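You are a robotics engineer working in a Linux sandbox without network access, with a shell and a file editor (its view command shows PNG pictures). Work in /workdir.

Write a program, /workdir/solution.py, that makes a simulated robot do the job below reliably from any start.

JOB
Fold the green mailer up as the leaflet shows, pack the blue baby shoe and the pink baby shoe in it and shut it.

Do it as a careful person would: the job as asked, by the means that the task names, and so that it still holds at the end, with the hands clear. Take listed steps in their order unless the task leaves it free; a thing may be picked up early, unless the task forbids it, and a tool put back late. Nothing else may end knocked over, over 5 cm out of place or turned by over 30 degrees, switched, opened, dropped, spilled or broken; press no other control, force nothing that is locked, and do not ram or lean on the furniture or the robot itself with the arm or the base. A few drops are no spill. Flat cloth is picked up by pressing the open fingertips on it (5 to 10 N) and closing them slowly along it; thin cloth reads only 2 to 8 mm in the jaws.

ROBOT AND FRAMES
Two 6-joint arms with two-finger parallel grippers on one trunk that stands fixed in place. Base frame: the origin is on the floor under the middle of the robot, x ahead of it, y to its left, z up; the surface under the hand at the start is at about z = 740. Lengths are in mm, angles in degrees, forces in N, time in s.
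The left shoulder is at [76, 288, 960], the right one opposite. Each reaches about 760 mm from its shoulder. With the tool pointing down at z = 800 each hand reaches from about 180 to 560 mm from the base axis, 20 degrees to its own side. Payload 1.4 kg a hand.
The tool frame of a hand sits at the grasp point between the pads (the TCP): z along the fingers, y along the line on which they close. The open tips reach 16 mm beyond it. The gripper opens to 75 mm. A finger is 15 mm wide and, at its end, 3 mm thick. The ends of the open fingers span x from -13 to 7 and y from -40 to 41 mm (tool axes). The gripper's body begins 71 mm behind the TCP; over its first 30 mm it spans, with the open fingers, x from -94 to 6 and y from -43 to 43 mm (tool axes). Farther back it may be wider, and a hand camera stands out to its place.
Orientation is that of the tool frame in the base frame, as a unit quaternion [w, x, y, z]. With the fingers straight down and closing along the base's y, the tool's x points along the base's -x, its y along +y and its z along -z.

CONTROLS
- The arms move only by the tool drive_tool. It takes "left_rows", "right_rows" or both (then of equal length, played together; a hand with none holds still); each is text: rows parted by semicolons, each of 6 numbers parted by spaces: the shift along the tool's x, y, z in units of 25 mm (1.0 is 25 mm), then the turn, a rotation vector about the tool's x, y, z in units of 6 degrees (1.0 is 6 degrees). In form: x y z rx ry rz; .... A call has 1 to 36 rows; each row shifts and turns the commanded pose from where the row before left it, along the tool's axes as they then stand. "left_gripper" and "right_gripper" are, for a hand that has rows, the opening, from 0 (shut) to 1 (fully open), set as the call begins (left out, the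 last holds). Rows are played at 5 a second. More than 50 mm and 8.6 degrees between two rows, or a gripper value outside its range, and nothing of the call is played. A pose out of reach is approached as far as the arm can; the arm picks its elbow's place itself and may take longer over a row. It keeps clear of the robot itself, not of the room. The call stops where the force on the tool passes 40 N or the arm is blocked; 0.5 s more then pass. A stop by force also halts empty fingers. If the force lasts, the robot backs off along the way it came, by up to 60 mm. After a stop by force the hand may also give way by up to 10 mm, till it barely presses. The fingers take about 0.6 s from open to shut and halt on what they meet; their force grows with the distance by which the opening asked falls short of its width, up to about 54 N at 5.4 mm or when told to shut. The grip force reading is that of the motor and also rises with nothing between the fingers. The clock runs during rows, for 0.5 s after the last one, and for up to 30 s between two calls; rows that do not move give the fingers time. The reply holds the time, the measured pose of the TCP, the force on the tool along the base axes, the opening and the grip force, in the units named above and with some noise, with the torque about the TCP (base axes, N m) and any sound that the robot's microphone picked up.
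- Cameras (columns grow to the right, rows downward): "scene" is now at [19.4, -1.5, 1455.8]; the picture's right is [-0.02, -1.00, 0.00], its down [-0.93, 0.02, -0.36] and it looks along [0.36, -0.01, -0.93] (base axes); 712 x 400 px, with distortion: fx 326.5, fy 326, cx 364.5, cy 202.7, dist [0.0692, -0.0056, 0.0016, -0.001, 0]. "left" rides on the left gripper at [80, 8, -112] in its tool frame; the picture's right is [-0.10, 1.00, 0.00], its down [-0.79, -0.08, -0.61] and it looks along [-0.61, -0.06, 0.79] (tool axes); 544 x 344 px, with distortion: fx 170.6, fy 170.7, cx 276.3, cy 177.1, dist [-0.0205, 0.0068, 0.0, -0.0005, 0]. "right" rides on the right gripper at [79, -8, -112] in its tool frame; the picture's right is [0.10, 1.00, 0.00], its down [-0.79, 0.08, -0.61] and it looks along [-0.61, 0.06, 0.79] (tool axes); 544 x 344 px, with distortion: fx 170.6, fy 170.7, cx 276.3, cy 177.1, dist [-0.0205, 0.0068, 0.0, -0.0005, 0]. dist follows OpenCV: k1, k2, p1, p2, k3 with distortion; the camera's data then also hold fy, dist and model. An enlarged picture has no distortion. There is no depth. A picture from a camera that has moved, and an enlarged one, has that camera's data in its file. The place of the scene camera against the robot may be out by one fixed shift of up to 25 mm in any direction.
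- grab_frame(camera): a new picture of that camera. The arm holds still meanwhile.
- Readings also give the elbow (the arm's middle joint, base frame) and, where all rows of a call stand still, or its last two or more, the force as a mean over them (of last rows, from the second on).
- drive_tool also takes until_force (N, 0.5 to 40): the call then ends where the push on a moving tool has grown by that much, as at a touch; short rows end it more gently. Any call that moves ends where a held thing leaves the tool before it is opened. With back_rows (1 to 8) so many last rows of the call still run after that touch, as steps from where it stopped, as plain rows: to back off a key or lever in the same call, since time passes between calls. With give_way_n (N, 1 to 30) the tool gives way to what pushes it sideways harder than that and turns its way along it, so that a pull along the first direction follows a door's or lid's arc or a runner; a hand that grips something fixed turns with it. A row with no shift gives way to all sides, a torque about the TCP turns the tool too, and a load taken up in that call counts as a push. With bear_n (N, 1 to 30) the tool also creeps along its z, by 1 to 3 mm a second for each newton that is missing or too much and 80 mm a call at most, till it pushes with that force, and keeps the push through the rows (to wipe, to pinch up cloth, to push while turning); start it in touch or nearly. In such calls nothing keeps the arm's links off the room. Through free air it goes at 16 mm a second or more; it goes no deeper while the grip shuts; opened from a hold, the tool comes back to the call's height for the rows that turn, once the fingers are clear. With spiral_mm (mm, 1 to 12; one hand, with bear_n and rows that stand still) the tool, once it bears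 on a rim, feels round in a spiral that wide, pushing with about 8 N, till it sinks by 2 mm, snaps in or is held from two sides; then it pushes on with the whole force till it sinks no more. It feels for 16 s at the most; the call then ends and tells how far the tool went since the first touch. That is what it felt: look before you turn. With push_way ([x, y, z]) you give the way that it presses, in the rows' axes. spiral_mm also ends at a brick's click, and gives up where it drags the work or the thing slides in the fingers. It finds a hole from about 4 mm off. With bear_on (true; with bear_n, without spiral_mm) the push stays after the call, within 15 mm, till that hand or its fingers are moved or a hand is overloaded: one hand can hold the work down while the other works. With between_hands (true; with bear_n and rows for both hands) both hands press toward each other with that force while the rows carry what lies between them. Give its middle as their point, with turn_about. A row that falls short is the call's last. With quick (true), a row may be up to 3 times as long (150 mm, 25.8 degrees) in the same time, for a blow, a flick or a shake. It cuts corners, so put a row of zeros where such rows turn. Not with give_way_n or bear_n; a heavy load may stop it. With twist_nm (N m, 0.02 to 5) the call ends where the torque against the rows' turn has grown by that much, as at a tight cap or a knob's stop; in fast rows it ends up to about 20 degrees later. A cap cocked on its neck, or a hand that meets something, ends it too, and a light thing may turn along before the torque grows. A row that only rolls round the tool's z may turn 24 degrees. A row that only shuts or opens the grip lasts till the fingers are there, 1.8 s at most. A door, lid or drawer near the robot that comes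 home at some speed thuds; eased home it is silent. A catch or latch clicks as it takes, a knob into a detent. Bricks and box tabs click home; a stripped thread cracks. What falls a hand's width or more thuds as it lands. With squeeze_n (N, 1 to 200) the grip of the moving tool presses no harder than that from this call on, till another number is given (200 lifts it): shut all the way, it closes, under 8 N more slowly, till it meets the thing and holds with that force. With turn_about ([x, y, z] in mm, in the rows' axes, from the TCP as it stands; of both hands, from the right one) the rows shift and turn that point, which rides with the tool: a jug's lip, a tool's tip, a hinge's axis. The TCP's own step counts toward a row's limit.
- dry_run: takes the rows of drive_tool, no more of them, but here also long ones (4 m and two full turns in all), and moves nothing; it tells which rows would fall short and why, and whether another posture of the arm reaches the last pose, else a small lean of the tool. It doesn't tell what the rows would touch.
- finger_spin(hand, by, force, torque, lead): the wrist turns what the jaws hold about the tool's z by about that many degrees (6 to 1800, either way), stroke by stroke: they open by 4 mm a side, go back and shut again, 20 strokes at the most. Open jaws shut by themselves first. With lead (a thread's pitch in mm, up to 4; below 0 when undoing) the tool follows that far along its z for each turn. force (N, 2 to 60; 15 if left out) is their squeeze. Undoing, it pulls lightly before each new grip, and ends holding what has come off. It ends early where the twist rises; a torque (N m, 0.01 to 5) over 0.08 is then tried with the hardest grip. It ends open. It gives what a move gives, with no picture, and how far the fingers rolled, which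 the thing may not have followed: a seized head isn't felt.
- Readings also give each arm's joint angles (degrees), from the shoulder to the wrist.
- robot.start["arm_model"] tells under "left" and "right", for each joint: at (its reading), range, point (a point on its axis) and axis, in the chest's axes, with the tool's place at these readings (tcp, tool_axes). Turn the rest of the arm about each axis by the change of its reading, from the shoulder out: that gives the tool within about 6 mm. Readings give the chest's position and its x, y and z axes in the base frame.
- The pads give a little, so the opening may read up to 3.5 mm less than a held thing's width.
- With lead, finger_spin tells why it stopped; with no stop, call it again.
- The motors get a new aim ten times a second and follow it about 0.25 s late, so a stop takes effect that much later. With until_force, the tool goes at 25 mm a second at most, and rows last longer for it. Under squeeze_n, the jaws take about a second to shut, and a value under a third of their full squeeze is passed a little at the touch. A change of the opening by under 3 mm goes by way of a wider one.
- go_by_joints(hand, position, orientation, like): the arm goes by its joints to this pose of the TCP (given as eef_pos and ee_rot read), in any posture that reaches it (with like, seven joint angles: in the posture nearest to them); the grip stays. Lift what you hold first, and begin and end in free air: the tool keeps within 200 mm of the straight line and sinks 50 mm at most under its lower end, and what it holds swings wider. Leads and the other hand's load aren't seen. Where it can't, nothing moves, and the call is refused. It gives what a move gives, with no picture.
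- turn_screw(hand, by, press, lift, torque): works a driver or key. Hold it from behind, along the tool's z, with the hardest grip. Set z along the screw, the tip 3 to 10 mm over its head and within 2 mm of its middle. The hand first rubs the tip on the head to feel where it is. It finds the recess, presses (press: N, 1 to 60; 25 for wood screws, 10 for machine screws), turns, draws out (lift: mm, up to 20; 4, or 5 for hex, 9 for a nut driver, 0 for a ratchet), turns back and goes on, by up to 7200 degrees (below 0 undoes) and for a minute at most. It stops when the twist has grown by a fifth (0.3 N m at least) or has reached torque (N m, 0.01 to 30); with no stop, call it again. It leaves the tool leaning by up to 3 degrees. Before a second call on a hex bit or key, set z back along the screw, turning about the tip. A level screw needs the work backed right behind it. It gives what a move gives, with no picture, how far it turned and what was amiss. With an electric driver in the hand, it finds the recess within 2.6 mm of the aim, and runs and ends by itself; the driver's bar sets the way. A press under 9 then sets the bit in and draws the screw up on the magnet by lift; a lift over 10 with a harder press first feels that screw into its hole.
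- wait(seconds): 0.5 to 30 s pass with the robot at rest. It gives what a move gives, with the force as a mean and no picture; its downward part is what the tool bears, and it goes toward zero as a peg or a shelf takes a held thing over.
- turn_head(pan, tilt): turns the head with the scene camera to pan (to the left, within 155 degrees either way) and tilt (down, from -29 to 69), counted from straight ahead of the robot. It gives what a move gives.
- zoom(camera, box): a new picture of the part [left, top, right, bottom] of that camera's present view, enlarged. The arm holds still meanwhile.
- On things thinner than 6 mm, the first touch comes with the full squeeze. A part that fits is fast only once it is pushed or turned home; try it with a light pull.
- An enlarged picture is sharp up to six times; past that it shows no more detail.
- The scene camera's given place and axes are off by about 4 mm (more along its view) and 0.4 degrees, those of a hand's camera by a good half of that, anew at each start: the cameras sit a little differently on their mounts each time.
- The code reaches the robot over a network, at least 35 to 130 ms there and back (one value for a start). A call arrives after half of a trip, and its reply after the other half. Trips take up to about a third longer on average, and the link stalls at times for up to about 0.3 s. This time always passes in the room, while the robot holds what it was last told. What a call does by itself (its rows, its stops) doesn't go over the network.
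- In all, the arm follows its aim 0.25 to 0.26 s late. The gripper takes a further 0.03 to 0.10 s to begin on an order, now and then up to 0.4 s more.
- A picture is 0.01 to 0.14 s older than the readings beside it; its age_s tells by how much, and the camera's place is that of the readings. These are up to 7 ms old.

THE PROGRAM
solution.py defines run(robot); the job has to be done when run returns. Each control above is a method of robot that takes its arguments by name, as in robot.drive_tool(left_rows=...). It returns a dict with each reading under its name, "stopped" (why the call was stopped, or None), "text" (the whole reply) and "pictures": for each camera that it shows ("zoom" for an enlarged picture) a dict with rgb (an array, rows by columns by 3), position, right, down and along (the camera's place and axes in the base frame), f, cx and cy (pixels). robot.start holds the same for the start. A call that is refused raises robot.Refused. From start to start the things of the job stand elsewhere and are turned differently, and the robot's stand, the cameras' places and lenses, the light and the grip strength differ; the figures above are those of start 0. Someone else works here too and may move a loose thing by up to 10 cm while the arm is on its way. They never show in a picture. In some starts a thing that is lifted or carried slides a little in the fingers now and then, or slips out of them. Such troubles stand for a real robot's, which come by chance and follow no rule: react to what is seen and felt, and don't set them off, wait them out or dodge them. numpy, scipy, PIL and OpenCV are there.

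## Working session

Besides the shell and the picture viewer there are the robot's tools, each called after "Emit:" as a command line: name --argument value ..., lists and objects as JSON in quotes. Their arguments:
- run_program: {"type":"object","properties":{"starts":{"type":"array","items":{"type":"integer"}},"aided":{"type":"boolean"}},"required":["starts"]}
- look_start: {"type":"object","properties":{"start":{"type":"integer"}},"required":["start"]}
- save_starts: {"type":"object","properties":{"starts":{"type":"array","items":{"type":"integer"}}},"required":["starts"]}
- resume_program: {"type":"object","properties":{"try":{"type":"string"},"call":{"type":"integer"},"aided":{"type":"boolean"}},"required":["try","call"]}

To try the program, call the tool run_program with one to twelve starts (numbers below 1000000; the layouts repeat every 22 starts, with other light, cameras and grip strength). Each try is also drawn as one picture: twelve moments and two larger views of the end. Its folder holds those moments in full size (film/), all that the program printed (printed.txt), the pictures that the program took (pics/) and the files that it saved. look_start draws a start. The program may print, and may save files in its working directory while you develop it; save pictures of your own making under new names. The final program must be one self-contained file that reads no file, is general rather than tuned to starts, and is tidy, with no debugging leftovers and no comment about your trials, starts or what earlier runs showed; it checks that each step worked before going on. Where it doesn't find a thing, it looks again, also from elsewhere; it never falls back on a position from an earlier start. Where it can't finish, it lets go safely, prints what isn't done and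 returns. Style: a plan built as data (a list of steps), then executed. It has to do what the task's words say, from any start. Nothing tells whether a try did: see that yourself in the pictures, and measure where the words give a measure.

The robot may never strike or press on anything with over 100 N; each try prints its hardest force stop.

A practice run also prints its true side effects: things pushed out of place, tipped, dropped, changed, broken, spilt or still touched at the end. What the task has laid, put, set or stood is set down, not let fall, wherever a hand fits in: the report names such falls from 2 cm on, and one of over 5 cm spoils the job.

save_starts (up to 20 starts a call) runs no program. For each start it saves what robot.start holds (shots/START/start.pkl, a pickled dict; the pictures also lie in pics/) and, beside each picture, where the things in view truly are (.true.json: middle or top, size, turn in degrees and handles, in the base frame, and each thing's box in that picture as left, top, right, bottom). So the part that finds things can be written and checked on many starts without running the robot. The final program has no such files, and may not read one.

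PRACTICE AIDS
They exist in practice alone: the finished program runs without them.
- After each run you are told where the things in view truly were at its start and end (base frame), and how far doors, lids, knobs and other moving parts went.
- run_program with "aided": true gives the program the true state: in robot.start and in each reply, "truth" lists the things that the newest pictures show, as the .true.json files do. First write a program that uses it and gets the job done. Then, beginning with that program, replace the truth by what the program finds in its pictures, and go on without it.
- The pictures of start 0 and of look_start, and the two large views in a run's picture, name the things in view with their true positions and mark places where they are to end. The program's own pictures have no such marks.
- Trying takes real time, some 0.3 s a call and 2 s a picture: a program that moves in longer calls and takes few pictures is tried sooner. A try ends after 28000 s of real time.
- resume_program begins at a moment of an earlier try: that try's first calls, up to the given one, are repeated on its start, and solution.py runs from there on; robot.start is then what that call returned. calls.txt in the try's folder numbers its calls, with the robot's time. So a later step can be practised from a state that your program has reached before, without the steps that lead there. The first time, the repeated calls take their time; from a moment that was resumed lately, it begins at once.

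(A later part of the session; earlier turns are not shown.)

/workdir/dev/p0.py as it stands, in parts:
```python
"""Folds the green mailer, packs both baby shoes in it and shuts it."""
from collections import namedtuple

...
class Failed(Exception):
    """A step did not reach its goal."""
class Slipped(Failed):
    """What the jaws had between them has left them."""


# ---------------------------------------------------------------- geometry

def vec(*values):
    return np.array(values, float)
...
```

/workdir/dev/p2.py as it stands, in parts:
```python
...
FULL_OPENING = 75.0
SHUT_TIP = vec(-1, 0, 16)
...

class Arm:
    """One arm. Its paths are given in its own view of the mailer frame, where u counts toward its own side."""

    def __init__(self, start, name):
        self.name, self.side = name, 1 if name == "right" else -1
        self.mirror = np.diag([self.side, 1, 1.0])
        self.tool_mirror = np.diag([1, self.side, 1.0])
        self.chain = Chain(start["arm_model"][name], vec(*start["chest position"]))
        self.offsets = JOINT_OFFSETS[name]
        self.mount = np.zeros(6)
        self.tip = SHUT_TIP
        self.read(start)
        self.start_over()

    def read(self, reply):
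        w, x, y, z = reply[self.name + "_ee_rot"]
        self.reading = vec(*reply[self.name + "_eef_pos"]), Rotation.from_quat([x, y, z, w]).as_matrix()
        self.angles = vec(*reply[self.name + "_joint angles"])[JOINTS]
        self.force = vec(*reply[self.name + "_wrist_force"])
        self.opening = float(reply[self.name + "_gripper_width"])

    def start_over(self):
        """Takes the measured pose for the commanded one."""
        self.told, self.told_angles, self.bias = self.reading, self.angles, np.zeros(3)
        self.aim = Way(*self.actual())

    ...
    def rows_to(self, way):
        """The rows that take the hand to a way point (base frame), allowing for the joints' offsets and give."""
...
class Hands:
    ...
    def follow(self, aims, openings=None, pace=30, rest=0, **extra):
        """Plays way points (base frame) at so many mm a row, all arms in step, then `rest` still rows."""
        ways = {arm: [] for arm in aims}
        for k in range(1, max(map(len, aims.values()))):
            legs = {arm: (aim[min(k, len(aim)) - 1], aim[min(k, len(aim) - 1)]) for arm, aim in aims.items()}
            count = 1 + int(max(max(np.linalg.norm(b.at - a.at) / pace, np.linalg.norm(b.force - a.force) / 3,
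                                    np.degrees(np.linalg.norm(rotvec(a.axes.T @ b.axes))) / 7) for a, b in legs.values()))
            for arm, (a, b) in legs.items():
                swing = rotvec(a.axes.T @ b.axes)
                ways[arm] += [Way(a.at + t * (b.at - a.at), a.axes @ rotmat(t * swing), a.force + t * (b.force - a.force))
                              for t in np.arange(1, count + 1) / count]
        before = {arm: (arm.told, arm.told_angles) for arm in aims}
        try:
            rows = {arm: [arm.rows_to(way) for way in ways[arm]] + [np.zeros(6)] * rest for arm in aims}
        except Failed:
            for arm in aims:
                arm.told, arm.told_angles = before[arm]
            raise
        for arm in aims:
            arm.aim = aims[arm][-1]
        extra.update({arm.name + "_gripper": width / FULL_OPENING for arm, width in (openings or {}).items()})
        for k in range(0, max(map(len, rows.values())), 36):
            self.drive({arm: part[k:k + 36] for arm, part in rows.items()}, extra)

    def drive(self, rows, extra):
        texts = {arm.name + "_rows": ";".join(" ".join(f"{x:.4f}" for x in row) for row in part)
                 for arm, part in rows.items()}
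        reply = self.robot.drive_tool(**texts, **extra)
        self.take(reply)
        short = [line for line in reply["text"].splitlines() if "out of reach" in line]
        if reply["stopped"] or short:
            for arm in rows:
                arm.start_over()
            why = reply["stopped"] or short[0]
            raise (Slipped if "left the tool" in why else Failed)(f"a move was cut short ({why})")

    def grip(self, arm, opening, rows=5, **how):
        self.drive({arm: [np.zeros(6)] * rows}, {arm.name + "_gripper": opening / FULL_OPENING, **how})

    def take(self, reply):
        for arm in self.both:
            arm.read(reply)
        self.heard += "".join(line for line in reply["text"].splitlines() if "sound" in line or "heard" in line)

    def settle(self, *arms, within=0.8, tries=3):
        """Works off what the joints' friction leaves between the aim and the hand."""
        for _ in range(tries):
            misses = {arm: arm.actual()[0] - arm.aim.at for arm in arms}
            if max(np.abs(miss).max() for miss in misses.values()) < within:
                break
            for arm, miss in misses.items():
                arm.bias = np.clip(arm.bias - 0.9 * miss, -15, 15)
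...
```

```bash
cd /workdir/dev; cat e.py
```

```text
def lower_pad(T,w): return SHUT_TIP+(w/2+1)*V*(-np.sign(T[2,1]))
def hold2(job,arm,at,axes,above=40,newtons=26,opening=70):
    h=job.hands; arm.work_with(SHUT_TIP)
    h.travel(arm,Way(at+above*Z,axes),at+16*Z,opening=opening)
    h.press({arm:at+CARD*Z},newtons,vec(0,0,0))
def back1(job,top):
    h=job.hands; L,R=h.both
    job.hold(R,vec(50,-20,0),tool(38,160,-20),above=40,newtons=20); shot(job,half=300)
    T=tool(62,165,-105); L.work_with(lower_pad(T,75))
    h.travel(L,Way(vec(170,150,120),T),vec(155,210,25),opening=75)
    f=h.touch(L,vec(152,210,2))
    h.move(L,vec(152,210,f+1),vec(114,210,f+1),pace=8,rest=1)
    def arc(a): return Way(vec(114-6*min(a/20,1),63.7,0)+146*ray(V,a),turn(-T[:,2],a/2)@T)
    h.move(L,*[arc(x) for x in steps(2,top,6)],pace=15,rest=1); shot(job,half=250,follow=False)
    h.move(L,*[arc(x) for x in steps(top,45,6)],pace=15)
    h.move(L,arc(45).at-70*T[:,2],pace=15); job.let_go(R); shot(job,half=250)
def back2(job,top,hold):
    h=job.hands; L,R=h.both; L.work_with(SHUT_TIP)
    def arc(a):
        f=lambda xs,ys: np.interp(a,xs,ys)
        return Way(vec(f((80,110),(100,55)),63.7,0)+f((110,145),(146,90))*ray(V,a)+7*ray(V,a-90),tool(f((85,130),(68,35)),f((60,90),(160,178)),f((60,90),(-110,-92))))
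    now=h.frame.folds['back']-12
    h.travel(L,vec(200,0,150),arc(now)._replace(at=arc(now).at+70*U),opening=0)
    for a,b in ((now,125),(130,top)):
        h.move(L,*[arc(x) for x in steps(a,b,6)],pace=15,rest=1); shot(job,half=250,follow=False)
    job.robot.wait(seconds=hold)
    h.move(L,*[arc(x) for x in steps(top,80,6)],pace=15); h.move(L,arc(80).at+80*U); shot(job,half=250)
def front2(job,top,hold):
    h=job.hands; L,R=h.both; L.work_with(SHUT_TIP)
    def arc(a):
        k=max(0,1-a/60)
        return Way(vec(30,-63.7,1.3)+(58+12*k)*ray(-V,a)+4*ray(-V,a-90)-11*k*Z,tool(np.interp(a,(30,120),(16,3)),90,0),-2*k*ray(-V,a)+3*ray(-V,a+90))
    now=h.frame.folds['front']
    h.travel(L,vec(180,0,160),Way(vec(130,-150,120),arc(now).axes),arc(now).at+vec(0,-25,50),arc(now).at-20*V,opening=0)
    for a,b in ((now,125),(130,top)):
        h.move(L,*[arc(x) for x in steps(a,b,8)],pace=12,rest=1); shot(job,half=250,follow=False)
    job.robot.wait(seconds=hold)
    h.move(L,*[arc(x) for x in steps(top,75,8)],pace=12); h.move(L,arc(75).at+50*Z,vec(160,-100,130)); shot(job,half=250)





def ear(job,arm,s,top=108):
    h=job.hands; arm.work_with(SHUT_TIP); T=tool(55,174,-96)
    def arc(p):
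        d=cos(p)*U-s*sin(p)*V; n=sin(p)*U+s*cos(p)*V
        return Way(vec(84.2,s*65,16)+46*d+5*n,T,-1*n*min(1,max(0,p/15)))
    a=arc(-34)
    h.travel(arm,Way(vec(185,a.at[1],75),a.axes),a.at+vec(45,0,15),a,opening=0)
    h.move(arm,*[arc(x) for x in steps(-34,top,10)],pace=12,rest=8); shot(job,half=200,follow=False)
    h.move(arm,*[arc(x) for x in steps(top,45,12)],vec(185,s*40,70),pace=12); shot(job,half=200)
def plough(job,arm,hold=10):
    h=job.hands; arm.work_with(SHUT_TIP); T=turn(U,11)@tool(18,180,0)
    h.travel(arm,Way(vec(175,3,80),T),vec(145,3,45),opening=70)
    h.move(arm,Way(vec(85,3,45),T,-2*U),Way(vec(50,3,45),T,-2*U),pace=12,rest=1); st(job,arm); shot(job,half=200,follow=False)
    job.robot.wait(seconds=hold)
    for u,w in ((58,54),(72,38)): h.move(arm,vec(u,3,45),opening=w,pace=6)
    h.move(arm,vec(115,3,45),vec(170,0,90),pace=10); shot(job,half=200)
def right_back(job,arm):
    h=job.hands; arm.work_with(SHUT_TIP); T=tool(68,160,-110)
    def arc(a): return Way(vec(98,63.7,1.3)+146*ray(V,a)+14*ray(V,a-90),T)
    now=min(h.frame.folds['back']-10,70)
    h.travel(arm,vec(200,0,150),arc(now)._replace(at=arc(now).at+75*U),opening=0)
    h.move(arm,*[arc(x) for x in steps(now,95,6)],pace=15,rest=2); shot(job,half=250,follow=False)
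    h.move(arm,arc(80),arc(80).at+80*U,vec(200,0,150),pace=20); shot(job,half=250)
def right_front(job,arm):
    h=job.hands; arm.work_with(SHUT_TIP); T=tool(10,90,0)
    def arc(a): return Way(vec(30,-63.7,1.3)+58*ray(-V,a)+6*ray(-V,a-90),T)
    now=min(h.frame.folds['front']-10,70)
    h.travel(arm,vec(180,0,160),Way(vec(130,-130,130),T),arc(now).at+vec(0,-15,50),arc(now).at-15*V,opening=0)
    h.move(arm,*[arc(x) for x in steps(now,95,6)],pace=8,rest=2); shot(job,half=200,follow=False)
    h.move(arm,arc(70),arc(70).at+60*Z,vec(180,-60,130),pace=20); shot(job,half=200)
def roll(job,arm,holder=None,skip=False):
    h=job.hands; T=lambda lean: turn(V,lean)@turn(U,38)@tool(0,180,-90); v=22
    def arc(a):
        k=max(0,1-a/60)
        return Way(vec(87.6,v,1.3)+(134+12*k)*ray(U,a)+4*ray(U,a-90)-11*k*Z,T(25-a/9),-2*k*ray(U,a))
    def over(t,w):
        R=T(np.interp(t,(180,207),(16,0)))
        return Way(vec(85,v,74)+np.interp(t,(100,180,230),(53,58,55))*ray(U,t)+np.interp(t,(180,230),(4,2))*ray(U,t-90)+w/2*R[:,1]*np.sign(R[0,1]),R)
    if not skip:
        arm.work_with(SHUT_TIP)
        h.travel(arm,Way(vec(260,v,90),T(25)),vec(255,v,25),opening=0)
        f=h.touch(arm,vec(252,v,0))
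        h.move(arm,vec(252,v,f+2),vec(232,v,f+2),*[arc(a) for a in steps(8,85,7)],over(100,0),pace=12,rest=1); shot(job,half=200,follow=False)
        for t,w in ((120,36),(145,75)): h.move(arm,over(t,w),opening=w,pace=8)
        shot(job,half=200,follow=False); ck(job,'over'+arm.name)
    h.move(arm,*[over(t,75) for t in steps(150,180,10)],pace=8,rest=1); shot(job,half=200,follow=False)
    if holder: p=h.aimed(holder); h.move(holder,p+3*Z,p+vec(25,0,110),p+vec(200,0,120))
    h.move(arm,*[over(t,75) for t in steps(180,205,10)],pace=8,rest=1); st(job,arm); shot(job,half=200,follow=False)
    for t,w in ((207,60),(222,45),(240,38)):
        h.grip(arm,w,3)
        try: h.move(arm,over(t,w),pace=4,rest=1)
        except Slipped: print('slipped')
        st(job,arm); shot(job,half=200,follow=False)
    h.grip(arm,0,6); h.grip(arm,0,4,squeeze_n=3); shot(job,half=200,follow=False); ck(job,'shut'+arm.name)
    seat(job,arm)
def seat(job,arm):
    h=job.hands; p=h.where(arm); z=22; h.heard=''
    while 'click' not in h.heard and arm.force[2]<33:
        z-=4 if arm.force[2]<15 else 2
        try: h.move(arm,vec(p[0],p[1],z),pace=4,rest=1)
        except Slipped: print('slipped')
        st(job,arm); 
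    shot(job,half=200,follow=False)
    h.move(arm,vec(p[0],p[1],14),pace=4,rest=1); st(job,arm)

def lean(u,v): return turn(V,u)@turn(U,v)@tool(0,180,-90)
def inside(job,arm):
    h=job.hands; h.move(arm,Way(vec(180,-30,110),lean(15,25))); job.hold(arm,vec(14,-12,0),lean(15,22),above=110,newtons=18)
def on(job,panel,u,v,off=0,**folds):
    M=Mailer(0,0,0); M.folds.update(back=job.hands.frame.folds['back'],lid=job.hands.frame.folds['lid']); M.folds.update({k.replace('_',' '):a for k,a in folds.items()}); R,s=M.placements()[panel]
    return R@vec(u,v,CARD/2+off)+s-TABLE_Z*Z
def clamp(job,arm):
    h=job.hands; arm.work_with(SHUT_TIP); T=lean(0,45); at=vec(84.6,-12,47)
    h.travel(arm,Way(vec(170,-60,130),T),at+vec(0,-45,55),opening=34); h.settle(arm,within=1.5,tries=2)
    h.move(arm,at,pace=15,rest=1); h.settle(arm,within=1.5,tries=2); h.grip(arm,0,6,squeeze_n=200)
    h.move(arm,Way(at,None,-10*Z),rest=1); st(job,arm,'clamp')
def unclamp(job,arm):
    h=job.hands; at=h.aimed(arm); h.move(arm,at,rest=1); h.grip(arm,30); h.move(arm,at+vec(0,-45,55),vec(170,-60,130))
def wing(job,arm,top=160):
    h=job.hands; arm.work_with(SHUT_TIP); T=tool(65,165,-15); n=arm.name+' wing'
    def arc(a,f=3.5):
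        p=lambda off: on(job,'right wing',77+36,136+38,off,right_wing=a)
        return Way(p(-5-8*max(0,min(1,(50-a)/50))),T,f*(p(1)-p(0))*min(1,max(0,a/15)))
    a=arc(-15)
    h.travel(arm,Way(vec(190,0,130),T),a.at+vec(60,8,15),a,opening=0)
    for lo,hi in ((-15,45),(45,90),(90,125),(125,top)):
        h.move(arm,*[arc(x) for x in steps(lo,hi,10)],pace=10,rest=1); st(job,arm); shot(job,half=250,follow=False)
    job.robot.wait(seconds=10)
    h.move(arm,*[arc(x,0) for x in steps(top,75,10)],pace=8); h.move(arm,vec(150,10,125),vec(190,-20,130)); shot(job,half=250)
def tuck(job,arm,top=86):
    h=job.hands; arm.work_with(SHUT_TIP)
    def arc(a,l=None,r=12):
        l=a if l is None else l
        return Way(on(job,'tuck',15,259+r,tuck=a,back=85,lid=1),turn(U,l)@turn(V,20)@tool(0,90,0),1.5*V*min(1,a/30))
    a=arc(0,25,30)
    h.travel(arm,Way(vec(150,-20,230),a.axes),a.at-65*a.axes[:,2],opening=60); h.settle(arm,within=2,tries=2)
    h.move(arm,a,pace=12); h.move(arm,arc(10,30,14),opening=26,pace=8); shot(job,half=250,follow=False)
    h.grip(arm,14); h.move(arm,*[arc(x,x+10) for x in steps(20,top-10,8)],pace=8,rest=1); shot(job,half=250,follow=False)
    h.move(arm,arc(top+5,top)); h.grip(arm,5); job.robot.wait(seconds=10); st(job,arm); shot(job,half=250,follow=False)
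    h.grip(arm,20); h.move(arm,arc(75,70),arc(58,52),pace=8); h.grip(arm,50); a=arc(50,42); h.move(arm,a,a.at+80*ray(-V,45),vec(150,-50,250)); shot(job,half=250)
def back_up(job,arm,there=False):
    h=job.hands; arm.work_with(SHUT_TIP); T=turn(Z,3)@turn(U,h.frame.folds['back']-90)@tool(62,180,-90)
    at=lambda gap,u=-12: on(job,'back',u,63.7+24,-8.3-gap)
    h.travel(arm,*([] if there else [Way(vec(190,0,130),T),at(25,110)+30*Z]),Way(at(15),T),opening=0); h.settle(arm,within=1.5,tries=2)
    h.move(arm,at(0),pace=5,rest=1); st(job,arm,'back')
    return at
def close(job,arm,helper):
    h=job.hands; W=48; T=lambda l: turn(U,l)@turn(V,22)@tool(0,90,0); front=SHUT_TIP+(W/2+1)*V*-np.sign(T(30)[1,1]); arm.work_with(front)
    P=lambda panel,v,off,lid,t=0: on(job,panel,0,v,off,tuck=t,lid=lid+90-h.frame.folds['back'])
    def way(lid,t,l,f=3,off=-2,r=42):
        return Way(P('tuck',259+r,off,lid,t),T(l),f*unit(P('lid',0,0,lid)-P('lid',1,0,lid)))
    t0=50; l0=h.frame.folds['lid']+h.frame.folds['back']-90; b=h.aimed(helper)
    h.travel(arm,Way(vec(120,-40,270),T(35)),way(l0,t0,35,0,-25),opening=W); h.settle(arm,within=2,tries=2)
    h.move(arm,way(l0,t0,35,0),way(l0+3,t0+15,35),way(l0+8,90,35),pace=6,rest=1); st(job,arm); shot(job,half=250,follow=False)
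    for seg,push in ((((20,93,27),(32,95,19)),2),(((45,100,11),(54,106,20)),3),(((60,109,26),),3),(((67,106,31),),3)):
        h.move_together({arm:[way(*x) for x in seg],helper:[Way(b,None,-push*V)]},pace=5,rest=1); st(job,arm); shot(job,half=250,follow=False)
    ck(job,'entered')
    arm.work_with(2*SHUT_TIP-front); print(h.aimed(arm),P('lid',259-40,-3,67))
    for lid,l in ((75,18),(83,4),(92,-8)):
        h.move_together({arm:[Way(P('lid',259-40,-3,lid),T(l),-4*Z)],helper:[Way(b,None,-1*V)]},pace=4,rest=1); st(job,arm); shot(job,half=250,follow=False)
    job.robot.wait(seconds=10)
    h.move(helper,b+20*V,b+vec(150,30,40)); h.move(arm,h.aimed(arm)+10*Z,h.aimed(arm)+60*Z,vec(220,0,150),pace=10); shot(job,half=150)
    job.robot.wait(seconds=20); shot(job,half=150)
def experiment(job,at):
    h=job.hands; L,R=h.both
    shot(job,half=250)
    if at=='wings':
        unclamp(job,L); shot(job,half=250); back_up(job,L); shot(job,half=250)
        tuck(job,R); ck(job,'tuck')
    h.move(L,h.aimed(L)+15*V); shot(job,half=250); back_up(job,L,True); shot(job,half=250); ck(job,'backed')
    close(job,R,L)
```

```bash
cd /workdir/dev; cat p3.py p5.py d0.py res.py t5.py mont.py
```

```text
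# ---------------------------------------------------------------- pictures

CARD_TINT = vec(0.63, -0.06)  # log(green / red) and log(green / blue) of the card, less those of the table


class Picture:
    """A picture with its camera's place (base frame)."""

    def __init__(self, shot, wood=None):
        self.rgb = shot["rgb"].astype(np.float32)
        self.eye = vec(*shot["position"])
        self.axes = Rotation.from_matrix(np.array([shot["right"], shot["down"], shot["along"]], float).T).as_matrix()
        self.focal = vec(shot["f"], shot.get("fy") or shot["f"])
        self.centre = vec(shot["cx"], shot["cy"])
        self.dist = np.zeros(5) if shot.get("dist") is None else vec(*shot["dist"])
        self.size = vec(*self.rgb.shape[1::-1])
        self.logs = np.log(cv2.GaussianBlur(self.rgb, (0, 0), 0.8) + 4)
        tint = self.logs[..., [1]] - self.logs[..., [0, 2]]
        woody = (tint[..., 0] < -0.08) & (tint[..., 1] > 0.15) & (tint[..., 1] < 0.6)
        self.wood = np.median(tint[woody], 0) if woody.mean() > 0.05 else vec(-0.2, 0.32) if wood is None else wood
        self.tint = (tint - self.wood).astype(np.float32)
        self.green = cv2.GaussianBlur(self.rgb[..., 1] - float(np.exp(self.wood[0])) * self.rgb[..., 0], (0, 0), 0.6)

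    def project(self, points):
        local = (points - self.eye) @ self.axes
        depth = np.maximum(local[..., 2], 1e-3)
        x, y = np.clip(local[..., 0] / depth, -2.5, 2.5), np.clip(local[..., 1] / depth, -2.5, 2.5)
        k1, k2, p1, p2, k3 = self.dist
        r2 = x * x + y * y
        k = 1 + r2 * (k1 + r2 * (k2 + r2 * k3))
        bent = [x * k + 2 * p1 * x * y + p2 * (r2 + 2 * x * x), y * k + p1 * (r2 + 2 * y * y) + 2 * p2 * x * y]
        return self.centre + self.focal * np.stack(bent, -1)

    def shows(self, pixels, margin=2):
        return ((pixels > margin) & (pixels < self.size - 1 - margin)).all(-1)

    def sample(self, image, pixels):
        flat = pixels.reshape(-1, 2)
        padded = np.pad(flat, ((0, -len(flat) % 1024), (0, 0))).reshape(-1, 1024, 2).astype(np.float32)
        values = cv2.remap(image, padded, None, cv2.INTER_LINEAR, borderMode=cv2.BORDER_REPLICATE)
        return values.reshape(-1, *image.shape[2:])[:len(flat)].reshape(*pixels.shape[:-1], *image.shape[2:])

    def across(self, points, along, out):
        """Where rim points show, the direction across the rim in the picture, and the pixels that a mm makes there."""
        pixels = self.project(points)
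        tangent = self.project(points + along) - pixels
        normal = tangent[:, ::-1] * [1, -1] / (np.linalg.norm(tangent, axis=1)[:, None] + 1e-9)
        normal *= np.where(((self.project(points + out) - pixels) * normal).sum(1) < 0, -1, 1)[:, None]
        return pixels, normal, self.focal[0] / np.maximum((points - self.eye) @ self.axes[:, 2], 1)

    def card_edges(self, points, along, out, reach):
        """Seeks, across each rim point and up to `reach` mm off, where card ends and table begins."""
        pixels, normal, scale = self.across(points, along, out)
        span = max(3, int(reach * np.median(scale))) + 3
        offsets = np.arange(-span, span + 0.1, 0.5)
        probes = pixels[:, None] + normal[:, None] * offsets[:, None]
        green, tint = self.sample(self.green, probes), self.sample(self.tint, probes)
        edge = is_card(tint[:, :-12]) & is_table(tint[:, 12:]) & self.shows(probes[:, :-12]) & self.shows(probes[:, 12:])
        first = ((green[:, 4:-8] - green[:, 8:-4] + 1) * edge).argmax(1)
        rows = np.arange(len(points))
        slope = green[rows[:, None], first[:, None] + np.arange(13)]
        level = (slope[:, 0] + slope[:, -1]) / 2
        last = np.clip((slope < level[:, None]).argmax(1), 1, 12)
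        high, low = slope[rows, last - 1], slope[rows, last]
        offset = offsets[first] + 0.5 * (last - 1 + np.clip((high - level) / np.maximum(high - low, 1e-6), 0, 1))
        found = edge[rows, first]
        return points[found], (pixels + normal * offset[:, None])[found], (normal / scale[:, None])[found]


def is_card(tint):
    return (np.abs(tint[..., 0] - CARD_TINT[0]) < 0.2) & (np.abs(tint[..., 1] - CARD_TINT[1]) < 0.13)


def is_table(tint):
    return (np.abs(tint[..., 0]) < 0.11) & (np.abs(tint[..., 1]) < 0.14)


def fit_outline(picture, mailer, freedom, reaches):
    """The small turn and shift (about the mailer's middle) that lay its outline on the one in the picture.

    freedom lists which of the shifts along x, y, z and turns about them may change. Returns the turn, the shift
    and the number of rim points that agree.
    """
    def motion(values):
        full = np.zeros(6)
        full[list(freedom)] = values
        rot = rotmat(full[3:] / 200)
        return rot, mailer.origin + full[:3] - rot @ mailer.origin

    def misses(values):
        rot, shift = motion(values)
        return np.r_[((picture.project(own @ rot.T + shift) - pixels) * normals).sum(1), 0.02 * values]

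    points, along, out = mailer.silhouette(picture.eye)
    values = np.zeros(len(freedom))
    for reach in reaches:
        rot, shift = motion(values)
        found, pixels, normals = picture.card_edges(points @ rot.T + shift, along @ rot.T, out @ rot.T, reach)
        own = (found - shift) @ rot
        values = least_squares(misses, values, loss="cauchy", f_scale=reach / 6).x
    return *motion(values), int((np.abs(misses(values)[:len(own)]) < 1.5).sum())


class TopView:
    """The table as the scene camera shows it, laid out on a grid of the base frame."""
    CELL = 4.0
    XS, YS = np.arange(40, 960, CELL), np.arange(-800, 800, CELL)

    def __init__(self, picture):
        x, y = np.meshgrid(self.XS, self.YS, indexing="ij")
        self.points = np.stack([x, y, np.full_like(x, TABLE_Z)], -1)
        pixels = picture.project(self.points)
        self.seen = picture.shows(pixels)
        self.tint = picture.sample(picture.tint, pixels)
        self.light = picture.sample(picture.logs[..., 1], pixels)
        self.card, self.table = is_card(self.tint) & self.seen, is_table(self.tint) & self.seen

    @classmethod
    def stamp(cls, yaw, half=90):
        """The flat blank, turned, as a mask around the middle cell."""
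        mask = np.zeros((2 * half + 1,) * 2, np.uint8)
        for panel in PANELS.values():
            corners = (panel.outline @ turn(Z, yaw).T)[:, 1::-1] / cls.CELL + half
            cv2.fillPoly(mask, [np.round(corners * 16).astype(np.int32)], 1, shift=4)
        return mask

    @staticmethod
    def overlap(field, stamp):
        return cv2.filter2D(field.astype(np.float32), -1, stamp.astype(np.float32), borderType=cv2.BORDER_CONSTANT)

    def find_blank(self):
        """The pose of the flat blank that covers most card and least table, and the share of it that shows as card."""
        field, best = self.card * 1.0 - self.table, (-np.inf,)
        for yaw in range(-180, 180, 4):
            stamp = self.stamp(yaw)
            scores = self.overlap(field, stamp) / stamp.sum()
            i, j = np.unravel_index(scores.argmax(), scores.shape)
            best = max(best, (scores[i, j], self.XS[i], self.YS[j], yaw))
        return Mailer(*best[1:]), best[0]



# ---------------------------------------------------------------- the job

def ray(out, deg):
    return cos(deg) * out + sin(deg) * Z


class Job:
    def __init__(self, robot):
        self.robot = robot
        self.hands = Hands(robot)
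        self.left, self.right = self.hands.both

    def park(self, *arms):
        aims = {}
        for arm in arms or self.hands.both:
            arm.work_with(SHUT_TIP)
            arm.bias = np.zeros(3)
            high = vec(*arm.aim.at[:2], max(arm.aim.at[2], 900))
            aims[arm] = [arm.aim, Way(high, arm.aim.axes), Way(vec(300, -400 * arm.side, 950), tool(0, 0, 180))]
        self.hands.follow(aims, pace=40)

    def hold(self, arm, at, axes, above=50, newtons=24, brace=(0, 0, 0)):
        """Pins the card to the table with the shut fingertips, leaning against a push that is to come."""
        arm.work_with(SHUT_TIP)
        self.hands.travel(arm, Way(at + above * Z, axes), at + 16 * Z, opening=0)
        self.hands.press({arm: at + CARD * Z}, newtons, vec(*brace))

    def let_go(self, arm, height=50):
        at = self.hands.aimed(arm)
        self.hands.move(arm, at + 3 * Z, at + height * Z)

    def pry(self, arm, edge, out, length, axes, top=60, most=10):
        """Lifts a flat flap by friction on its edge, so far that its crease keeps it ajar."""
        hands = self.hands
        arm.work_with(SHUT_TIP + 31 * np.sign(axes[:, 1] @ out) * V)
        hands.travel(arm, Way(edge + 12 * out + 40 * Z, axes), opening=60)
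        edge = edge + hands.touch(arm, edge + 10 * out) * Z
        hands.move(arm, *[Way(edge - 2 * out, None, -push * out - down * Z) for push, down in ((4, 3), (6, 4), (8, 5))],
                   pace=3, rest=2)
        st(self, arm, 'push')
        crease = edge - length * out
        hands.move(arm, *[Way(edge - 2 * out, None, -8 * out - down * Z) for down in (4, 3, 2, 1)],
                   *[Way(crease + (length - 2) * ray(out, a), None, -min(most, 8 + a / 5) * ray(out, a))
                          for a in steps(0, top, 5)], pace=8)
        st(self, arm, 'pried')
        hands.move(arm, crease + (length + 3) * ray(out, top), crease + (length + 25) * ray(out, top))

    def slide(self, goal, arms):
        """Moves the blank, which the arms press on, to a pose nearby."""
        hands, start = self.hands, self.hands.frame
        change = vec(goal.x - start.x, goal.y - start.y, wrap(goal.yaw - start.yaw))
        aims = {arm: [arm.aim] for arm in arms}
        for arm in arms:
            own, bearing = start.axes.T @ (arm.aim.at - start.origin), arm.aim.force[2] * Z
            poses = [start.changed(t * change) for t in np.linspace(0, 1, 3 + int(abs(change[2]) / 10))]
            path = [pose.origin + pose.axes @ own for pose in poses]
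            for at, before in zip(path, [2 * path[0] - path[1]] + path):
                aims[arm].append(Way(at, arm.aim.axes, bearing + 3.5 * unit(at - before)))
        hands.follow(aims, pace=12, rest=1)
        hands.frame = goal


# ---- dev hooks
import pickle, io, base64, zlib, traceback
np.set_printoptions(precision=1, suppress=True, linewidth=200)
class Tap:
    def __init__(s, robot, n=0): s.r=robot; s.n=n; s.start=robot.start; s.Refused=robot.Refused; s.last=robot.start; s.truth=robot.start.get('truth',[])
    def __getattr__(s,name):
        f=getattr(s.r,name)
        def call(**k):
            r=f(**k); s.n+=1; s.last=r
            if r.get('truth') and r.get('pictures'): s.truth=r['truth']
            return r
        return call
class Pk(pickle.Pickler):
    def persistent_id(s,o):
        if isinstance(o,Tap): return 'robot'
        if isinstance(o,type) and globals().get(o.__name__) is o and not o.__module__.startswith(('numpy','scipy')): return o.__name__
def ck(job,name):
    with open(f'ck_{name}_{job.robot.n}.pkl','wb') as f: Pk(f).dump(job)
def unck(robot):
    tap=Tap(robot,RESUME[1])
    class Up(pickle.Unpickler):
        def persistent_load(s,k): return tap if k=='robot' else globals()[k]
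    return Up(io.BytesIO(zlib.decompress(base64.b64decode(RESUME[2])))).load()
def short(n):
    n=n.replace('green mailer ','').replace(' wall','').replace('lid wing','wing')
    return n
def abbr(n): 
    w=n.split(); return ''.join(x[0].upper() for x in w[:-1])+w[-1][:3]
def truth_mailer(job):
    m=job.hands.frame.changed()
    for t in job.robot.truth:
        if t['name']=='green mailer': m.x,m.y,m.yaw=*t['centre'][:2],t['yaw']; m.tilt=t['tilt']
        elif 'now' in t:
            n=short(t['name']); n='tuck' if 'tuck' in n else n
            if n in m.folds: m.folds[n]=t['now']
    return m
def shot(job,cam='scene',at=(0,40,60),half=170,say='',follow=True):
    h=job.hands
    if cam=='scene':
        if not hasattr(job,'dev_scene'):
            p=Picture(job.robot.grab_frame(camera='scene')['pictures']['scene']); p.rgb=p.logs=p.tint=p.green=None; job.dev_scene=p
        c=job.dev_scene.project(h.frame.origin+h.frame.axes@vec(*at)); r=half*0.42
        job.robot.zoom(camera='scene',box=[int(max(0,c[0]-r*1.5)),int(max(0,c[1]-r)),int(min(712,c[0]+r*1.5)),int(min(400,c[1]+r))])
    else: job.robot.zoom(camera=cam,box=[72,0,472,253])
    m=truth_mailer(job)
    seen=[('tuck' if 'tuck' in t['name'] else short(t['name']),t['now']) for t in job.robot.truth if 'now' in t]
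    print(' [%d]'%job.robot.n,say,'%.0f,%.0f,%.0f'%(m.x,m.y,m.yaw),'tilt%s'%m.tilt if getattr(m,'tilt',0) else '',' '.join('%s=%.0f'%(abbr(n),a) for n,a in sorted(seen) if abs(a-job.__dict__.setdefault('dev_last',{}).get(n,0))>0.7 and not job.dev_last.update({n:a})),h.heard); h.heard=''
    if follow: h.frame=m
    else: h.frame.folds=m.folds
def st(job,arm,say=''):
    h=job.hands; print('  ',say,arm.name[0],'aim',h.aimed(arm),'err',h.where(arm)-h.aimed(arm),'F',h.felt(arm),'w%.0f'%arm.opening)
def run(robot):
    job=unck(robot) if RESUME else Job(Tap(robot))
    try: experiment(job,RESUME[0] if RESUME else None)
    except Failed as e:
        print('FAILED',e,[f.name+':%d'%f.lineno for f in traceback.extract_tb(e.__traceback__)][2:-1])
        for a in job.hands.both: st(job,a)
        shot(job)
def dry(job,pairs):
    """pairs: list of {arm:(at,axes,tip)}; returns verdict for going there one after the other"""
    h=job.hands; rows={a:[] for a in h.both}; cur={a:a.told for a in h.both}
    for pair in pairs:
        for a in h.both:
            at,axes=cur[a]
            if a in pair:
                w=h.to_base(a,Way(pair[a][0],pair[a][1]),None); tip=a.tool_mirror@(pair[a][2] if len(pair[a])>2 else SHUT_TIP); cur[a]=(w.at-w.axes@tip,w.axes)
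            rows[a].append(np.r_[axes.T@(cur[a][0]-at)/25,np.degrees(rotvec(axes.T@cur[a][1]))/6])
    r=job.robot.dry_run(**{a.name+'_rows':';'.join(' '.join('%.4f'%x for x in row) for row in p) for a,p in rows.items()})
    return r['text']
#!/usr/bin/env python3
# res.py [run-prefix|- checkpoint|-] files... : build solution.py (dev), optionally with an embedded checkpoint
import sys,glob,zlib,base64,os,subprocess
run,name=sys.argv[1:3]; r='None'
if run!='-':
    fs=sorted(glob.glob(f'/workdir/runs/{run}*/ck_{name}_*.pkl')); assert len(fs)==1,fs
    f=fs[0]; n=int(f[:-4].split('_')[-1]); r=repr((name,n,base64.b64encode(zlib.compress(open(f,'rb').read())).decode()))
    print('try',f.split('/')[-2],'call',n)
open('/workdir/solution.py','w').write(''.join(open(f'/workdir/dev/{x}.py').read() for x in sys.argv[3:])+'\nRESUME='+r+'\n')
subprocess.run(['python3','-m','py_compile','/workdir/solution.py'])
# offline clearance: clr(at,axes,w,folds,skip,tip) -> (mm, hand part, panel); own frame of the right hand
exec(open('/workdir/dev/t1.py').read().split('print(ch.limits.T);')[0]); q0=vec(*S['right_joint angles'])[JOINTS]
exec('def m('+open('/workdir/dev/t1.py').read().split('def m(')[1].split('if __name__')[0])
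exec(open('/workdir/dev/p1.py').read()); A=vec; rot=turn; exec(open('/workdir/dev/geo.py').read())
def ray(out,deg): return cos(deg)*out+sin(deg)*Z
G=np.array([(x,y,CARD/2) for x in np.arange(-240,240,4.) for y in np.arange(-140,330,4.)])
PTS={n:np.vstack([G[inside_outline(p.outline,G)],rim_of(p.outline,2)[0]]) for n,p in PANELS.items()}
HC={}
def hulls(w):
    if w not in HC: HC[w]={n:(ConvexHull(p).equations,p) for n,p in hand_parts(w,'right').items()}
    return HC[w]
def clr(at,axes,w,folds,skip=(),tip=SHUT_TIP,only=None):
    M=Mailer(0,0,0); M.folds.update(folds); o=vec(*at)-axes@tip; best=(999,'','')
    for n,(R,s) in M.placements().items():
        if n in skip or (only and n not in only): continue
        P=(PTS[n]@R.T+s-TABLE_Z*Z-o)@axes
        for k,(E,_) in hulls(w).items(): best=min(best,(round(float((P@E[:,:3].T+E[:,3]).max(1).min())-1.3,1),k,n))
    if not only and 'table' not in skip:
        for k,(_,p) in hulls(w).items():
            if k[-1]!='0': best=min(best,(round(float((p@axes.T+o)[:,2].min()),1),k,'table'))
    return best
def ik(at,axes,tip=SHUT_TIP): return int(min(m(at,axes,402+dx,dy,tip)[0] for dx,dy in ((-8,-15),(8,15),(8,-15))))
def rep(say,at,axes,w,folds,skip=(),tip=SHUT_TIP):
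    print('%-14s'%say,vec(*at),'ik',ik(at,axes,tip),clr(at,axes,w,folds,skip,tip),*[clr(at,axes,w,folds,(),tip,only=[s])[:2] for s in skip if s!='table'][:1])
def contact(at,axes,w,folds,n,tip=SHUT_TIP):
    M=Mailer(0,0,0); M.folds.update(folds); o=vec(*at)-axes@tip; R,s=M.placements()[n]; W=PTS[n]@R.T+s-TABLE_Z*Z; P=(W-o)@axes
    d=np.min([(P@E[:,:3].T+E[:,3]).max(1) for E,_ in hulls(w).values()],0); k=d.argmin(); return W[k]
np.set_printoptions(precision=1,suppress=True,linewidth=200)
def on(panel,u,v,off=0,**folds):
    M=Mailer(0,0,0); M.folds.update({k.replace('_',' '):a for k,a in folds.items()}); R,s=M.placements()[panel]
    return R@vec(u,v,CARD/2+off)+s-TABLE_Z*Z
def lean(u,v): return turn(V,u)@turn(U,v)@tool(0,180,-90)
BOX={'back':85,'front':90,'lid':2,**{f'{s} {p}':90 for s in ('left','right') for p in ('back ear','front ear','outer','top','inner')}}
#!/usr/bin/env python3
import sys,glob
from PIL import Image,ImageDraw
# mont.py cols width files...
c=int(sys.argv[1]); w=int(sys.argv[2]); fs=[f for a in sys.argv[3:] for f in sorted(glob.glob(a))]
ims=[Image.open(f).convert('RGB') for f in fs]
ims=[i.resize((w,int(i.height*w/i.width)),Image.LANCZOS) for i in ims]
h=max(i.height for i in ims)
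W=Image.new('RGB',(w*c,h*((len(ims)+c-1)//c)))
for k,(i,f) in enumerate(zip(ims,fs)):
    ImageDraw.Draw(i).text((3,3),f.split('/')[-1],fill=(255,255,0)); W.paste(i,(w*(k%c),h*(k//c)))
W.save('/workdir/pics/m.png'); print(W.size,len(fs))
```

```bash
cd /workdir; tail -n 110 runs/032_start12/solution.py; ls runs | tail -30; ls runs/057_start12 runs/057_start12/pics | head -60
```

```text
            poses = [start.changed(t * change) for t in np.linspace(0, 1, 3 + int(abs(change[2]) / 10))]
            path = [pose.origin + pose.axes @ own for pose in poses]
            for at, before in zip(path, [2 * path[0] - path[1]] + path):
                aims[arm].append(Way(at, arm.aim.axes, bearing + 3.5 * unit(at - before)))
        hands.follow(aims, pace=12, rest=1)
        hands.frame = goal


# ---- dev hooks
import pickle, io, base64, zlib, traceback
np.set_printoptions(precision=1, suppress=True, linewidth=200)
class Tap:
    def __init__(s, robot, n=0): s.r=robot; s.n=n; s.start=robot.start; s.Refused=robot.Refused; s.last=robot.start; s.truth=robot.start.get('truth',[])
    def __getattr__(s,name):
        f=getattr(s.r,name)
        def call(**k):
            r=f(**k); s.n+=1; s.last=r
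            if r.get('truth') and r.get('pictures'): s.truth=r['truth']
            return r
        return call
class Pk(pickle.Pickler):
    def persistent_id(s,o):
        if isinstance(o,Tap): return 'robot'
        if isinstance(o,type) and globals().get(o.__name__) is o and not o.__module__.startswith(('numpy','scipy')): return o.__name__
def ck(job,name):
    with open(f'ck_{name}_{job.robot.n}.pkl','wb') as f: Pk(f).dump(job)
def unck(robot):
    tap=Tap(robot,RESUME[1])
    class Up(pickle.Unpickler):
        def persistent_load(s,k): return tap if k=='robot' else globals()[k]
    return Up(io.BytesIO(zlib.decompress(base64.b64decode(RESUME[2])))).load()
def short(n):
    n=n.replace('green mailer ','').replace(' wall','').replace('lid wing','wing')
    return n
def abbr(n): 
    w=n.split(); return ''.join(x[0].upper() for x in w[:-1])+w[-1][:3]
def truth_mailer(job):
    m=job.hands.frame.changed()
    for t in job.robot.truth:
        if t['name']=='green mailer': m.x,m.y,m.yaw=*t['centre'][:2],t['yaw']; m.tilt=t['tilt']
        elif 'now' in t:
            n=short(t['name']); n='tuck' if 'tuck' in n else n
            if n in m.folds: m.folds[n]=t['now']
    return m
def shot(job,cam='scene',at=(0,40,60),half=170,say='',follow=True):
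    h=job.hands
    if cam=='scene':
        if not hasattr(job,'dev_scene'):
            p=Picture(job.robot.grab_frame(camera='scene')['pictures']['scene']); p.rgb=p.logs=p.tint=p.green=None; job.dev_scene=p
        c=job.dev_scene.project(h.frame.origin+h.frame.axes@vec(*at)); r=half*0.42
        job.robot.zoom(camera='scene',box=[int(max(0,c[0]-r*1.5)),int(max(0,c[1]-r)),int(min(712,c[0]+r*1.5)),int(min(400,c[1]+r))])
    else: job.robot.zoom(camera=cam,box=[72,0,472,253])
    m=truth_mailer(job)
    seen=[('tuck' if 'tuck' in t['name'] else short(t['name']),t['now']) for t in job.robot.truth if 'now' in t]
    print(' [%d]'%job.robot.n,say,'%.0f,%.0f,%.0f'%(m.x,m.y,m.yaw),'tilt%s'%m.tilt if getattr(m,'tilt',0) else '',' '.join('%s=%.0f'%(abbr(n),a) for n,a in sorted(seen) if abs(a)>0.9),h.heard); h.heard=''
    if follow: h.frame=m
    else: h.frame.folds=m.folds
def st(job,arm,say=''):
    h=job.hands; print('  ',say,arm.name[0],'aim',h.aimed(arm),'err',h.where(arm)-h.aimed(arm),'F',h.felt(arm),'w%.0f'%arm.opening)
def run(robot):
    job=unck(robot) if RESUME else Job(Tap(robot))
    try: experiment(job,RESUME[0] if RESUME else None)
    except Failed as e:
        print('FAILED',e,[f.name+':%d'%f.lineno for f in traceback.extract_tb(e.__traceback__)][2:-1])
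        for a in job.hands.both: st(job,a)
        shot(job)
def experiment(job,at):
    h=job.hands; L,R=h.both
    if at is None:
        job.robot.turn_head(pan=0,tilt=60); job.park(); shot(job,half=300)
        T=tool(28,180,-90); p=vec(75,0,CARD)
        h.move_together({a:[Way(p+90*U+120*Z,T),p+14*Z] for a in h.both},{L:0,R:0})
        h.press({L:p,R:p},10)
        for a in h.both: st(job,a)
        for k in range(2):
            job.slide(Mailer(402,0,-90),h.both); shot(job)
        h.move_together({a:[h.aimed(a)+4*Z,p+60*Z+90*U] for a in h.both})
        shot(job,half=300); ck(job,'flat')
    for a in (R,L):
        o=h.other(a); T=tool(7,180,-90)
        h.travel(a,Way(vec(260,0,90),T))
        job.hold(o,vec(-110,0,0),tool(40,180,-90),brace=(-2,0,0)); shot(job,half=300)
        job.pry(a,vec(236.8,0,0),U,73,T); 
        job.let_go(o,60); h.move(o,vec(100,0,100)); shot(job,half=300)
    ck(job,'inner')
    h.travel(L,vec(200,100,120))
    job.hold(R,vec(0,185,0),tool(38,125,-80),above=90,brace=(-2,0,0)); shot(job,half=300)
    T=turn(V,7)@turn(Z,-8)@tool(22,90,-90)
    h.travel(L,Way(vec(170,190,90),T))
    job.pry(L,vec(139.5,203,0),U,62.5,T,top=50)
    h.move(L,vec(170,150,110)); job.let_go(R,60); shot(job,half=300); ck(job,'wing')
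    job.hold(R,vec(-45,50,0),tool(45,190,-60),above=70,brace=(0,-4,0)); shot(job,half=300)
    T=tool(7,90,0)
    h.travel(L,Way(vec(120,-140,90),T))
    job.pry(L,vec(60,-136,0),-V,72.3,T)
    h.move(L,vec(170,-100,120)); job.let_go(R,40); shot(job,half=300)
    ck(job,'pried')
    job.hold(R,vec(50,-40,0),tool(38,145,-35),above=40,newtons=16); shot(job,half=300)
    T=tool(50,160,-110); L.work_with(SHUT_TIP)
    h.travel(L,Way(vec(170,150,120),T),vec(155,210,25),opening=0)
    f=h.touch(L,vec(152,210,3)); print('floor',f)
    h.move(L,vec(152,210,f+2),vec(122,210,f+2),pace=8,rest=1); st(job,L)
    def arc(a):
        k=np.clip(a/25,0,1); return Way(vec(122-14*k,63.7,0)+148*ray(V,a),tool(50+18*k,160+10*k,-110+10*k))
    for a,b in ((2,90),(90,105),(105,120)):
        h.move(L,*[arc(x) for x in steps(a,b,6)],pace=15,rest=1); shot(job,half=250,follow=False)
    h.move(L,*[arc(x) for x in steps(120,70,6)],pace=15); shot(job,half=250)
    h.move(L,arc(70).at+60*U,pace=15); shot(job,half=250); ck(job,'back')

RESUME=None
028_start12
029_start12
030_start12
031_start12
032_start12
033_start12
034_start12
035_start12
036_start12
037_start12
038_start12
039_start12
040_start12
041_start12
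042_start12
043_start12
044_start12
045_start12
046_start12
047_start12
048_start12
049_start12
050_start12
051_start12
052_start12
053_start12
054_start12
055_start12
056_start12
057_start12
runs/057_start12:
calls.txt
film
film.png
pics
printed.txt
solution.py

runs/057_start12/pics:
424_zoom.json
424_zoom.png
425_zoom.json
425_zoom.png
429_zoom.json
429_zoom.png
434_zoom.json
434_zoom.png
440_zoom.json
440_zoom.png
443_zoom.json
443_zoom.png
```

```bash
cd /workdir; cat runs/057_start12/printed.txt | tail -20; dev/mont.py 3 520 runs/057_start12/pics/*.png; cat runs/057_start12/calls.txt | tail -25 | cut -c1-150
```

```text
 [363]  413,16,-89  Ltop=79 Rwin=90 
 [367]  413,16,-89  Ltop=78 
   back l aim [-12.   74.5  24.3] err [ 1.8 -2.8 -6.8] F [-0.5  4.5 -2. ] w0
 [372]  412,16,-89   
 [378]  412,16,-88  lid=7 tuc=6 
FAILED a move was cut short (stopped in row 10 (right hand): the held thing left the tool; the commanded pose is now the measured one) ['tuck:837', 'move:331', 'move_together:339', 'follow:363']
    l aim [-12.   75.5  24.3] err [ 1.7 -1.  -7.2] F [-0.5  0.9 -0.8] w0
    r aim [ 18.1  74.6 204.2] err [0. 0. 0.] F [ 1.7 -2.2 -0.1] w14
 [381]  413,16,-86  tuc=44 
(1560, 580) 6
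357 644.4 s drive_tool
358 644.5 s zoom
359 655.1 s wait
360 658.0 s drive_tool
361 659.6 s drive_tool
362 659.3 s zoom
363 659.4 s zoom
364 661.0 s drive_tool
365 662.8 s drive_tool
366 664.8 s drive_tool
367 664.9 s zoom
368 670.0 s drive_tool
369 671.0 s drive_tool
370 672.0 s drive_tool
371 673.6 s drive_tool
372 673.7 s zoom
373 677.0 s drive_tool
374 678.0 s drive_tool
375 679.0 s drive_tool
376 680.8 s drive_tool
377 682.0 s drive_tool
378 682.1 s zoom
379 683.7 s drive_tool
380 686.3 s drive_tool
381 686.4 s zoom
```

View /workdir/pics/m.png

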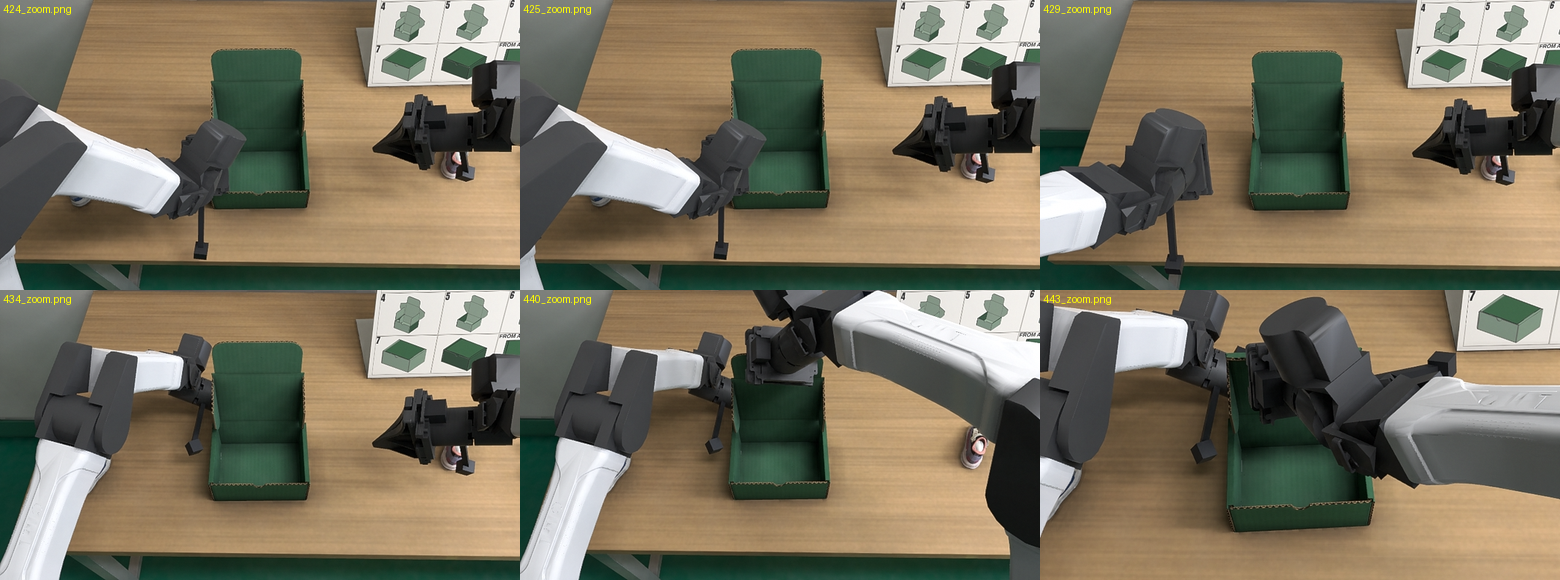

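```bash
cd /workdir/dev; python3 - <<'E'
s=open('p2.py').read()
old=s[s.index("        before = {arm: (arm.told"):s.index("    def take(self")]
new='''        before = {arm: (arm.told, arm.told_angles) for arm in aims}
        try:
            rows = {arm: [arm.rows_to(way) for way in ways[arm]] + [np.zeros(6)] * rest for arm in aims}
        except Failed:
            for arm in aims:
                arm.told, arm.told_angles = before[arm]
            raise
        for arm in aims:
            arm.aim = aims[arm][-1]
        extra.update({arm.name + "_gripper": width / FULL_OPENING for arm, width in (openings or {}).items()})
        for k in range(0, max(map(len, rows.values())), 36):
            biases = {arm: arm.bias for arm in aims}
            try:
                self.drive({arm: part[k:k + 36] for arm, part in rows.items()}, extra)
            except Slipped as slip:
                if any(arm.load for arm in aims):
                    raise
                left = {arm: ways[arm][min(k + slip.row, len(ways[arm])) - 1:] for arm in aims}
                for arm in aims:
                    arm.bias = biases[arm]
                return self.follow({arm: [arm.aim._replace(force=left[arm][0].force)] + left[arm] for arm in aims},
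                                   None, pace + 0.1, rest, **extra)

    def drive(self, rows, extra):
        texts = {arm.name + "_rows": ";".join(" ".join(f"{x:.4f}" for x in row) for row in part)
                 for arm, part in rows.items()}
        reply = self.robot.drive_tool(**texts, **extra)
        self.take(reply)
        short = [line for line in reply["text"].splitlines() if "out of reach" in line]
        if reply["stopped"] or short:
            for arm in rows:
                arm.start_over()
            why = reply["stopped"] or short[0]
            if "left the tool" in why:
                row = re.search(r"row (\\d+)", why)
                raise Slipped(int(row[1]) if row else 36)
            raise Failed(f"a move was cut short ({why})")

    def grip(self, arm, opening, rows=5, **how):
        self.drive({arm: [np.zeros(6)] * rows}, {arm.name + "_gripper": opening / FULL_OPENING, **how})

'''
s=s.replace(old,new).replace("        self.tip = SHUT_TIP\n        self.read","        self.tip = SHUT_TIP\n        self.load = None\n        self.read")
s=s.replace('''class Arm:
    """One arm. Its paths are given in its own view of the mailer frame, where u counts toward its own side."""
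''','''class Arm:
    """One arm. Its paths are given in its own view of the mailer frame, where u counts toward its own side."""
    load = None
''').replace("        self.load = None\n        self.read","        self.read")
open('p2.py','w').write(s)
s=open('p0.py').read()
s=s.replace('from collections','import re\nfrom collections').replace('''    """What the jaws had between them has left them."""
''','''    """What the jaws had between them has left them."""

    def __init__(self, row):
        super().__init__("the thing slipped out of the fingers")
        self.row = row
''')
open('p0.py','w').write(s)
E
./res.py 053 wings p0 p1 p2 p3 p5 d0 e
```

```text
try 053_start12 call 362
```

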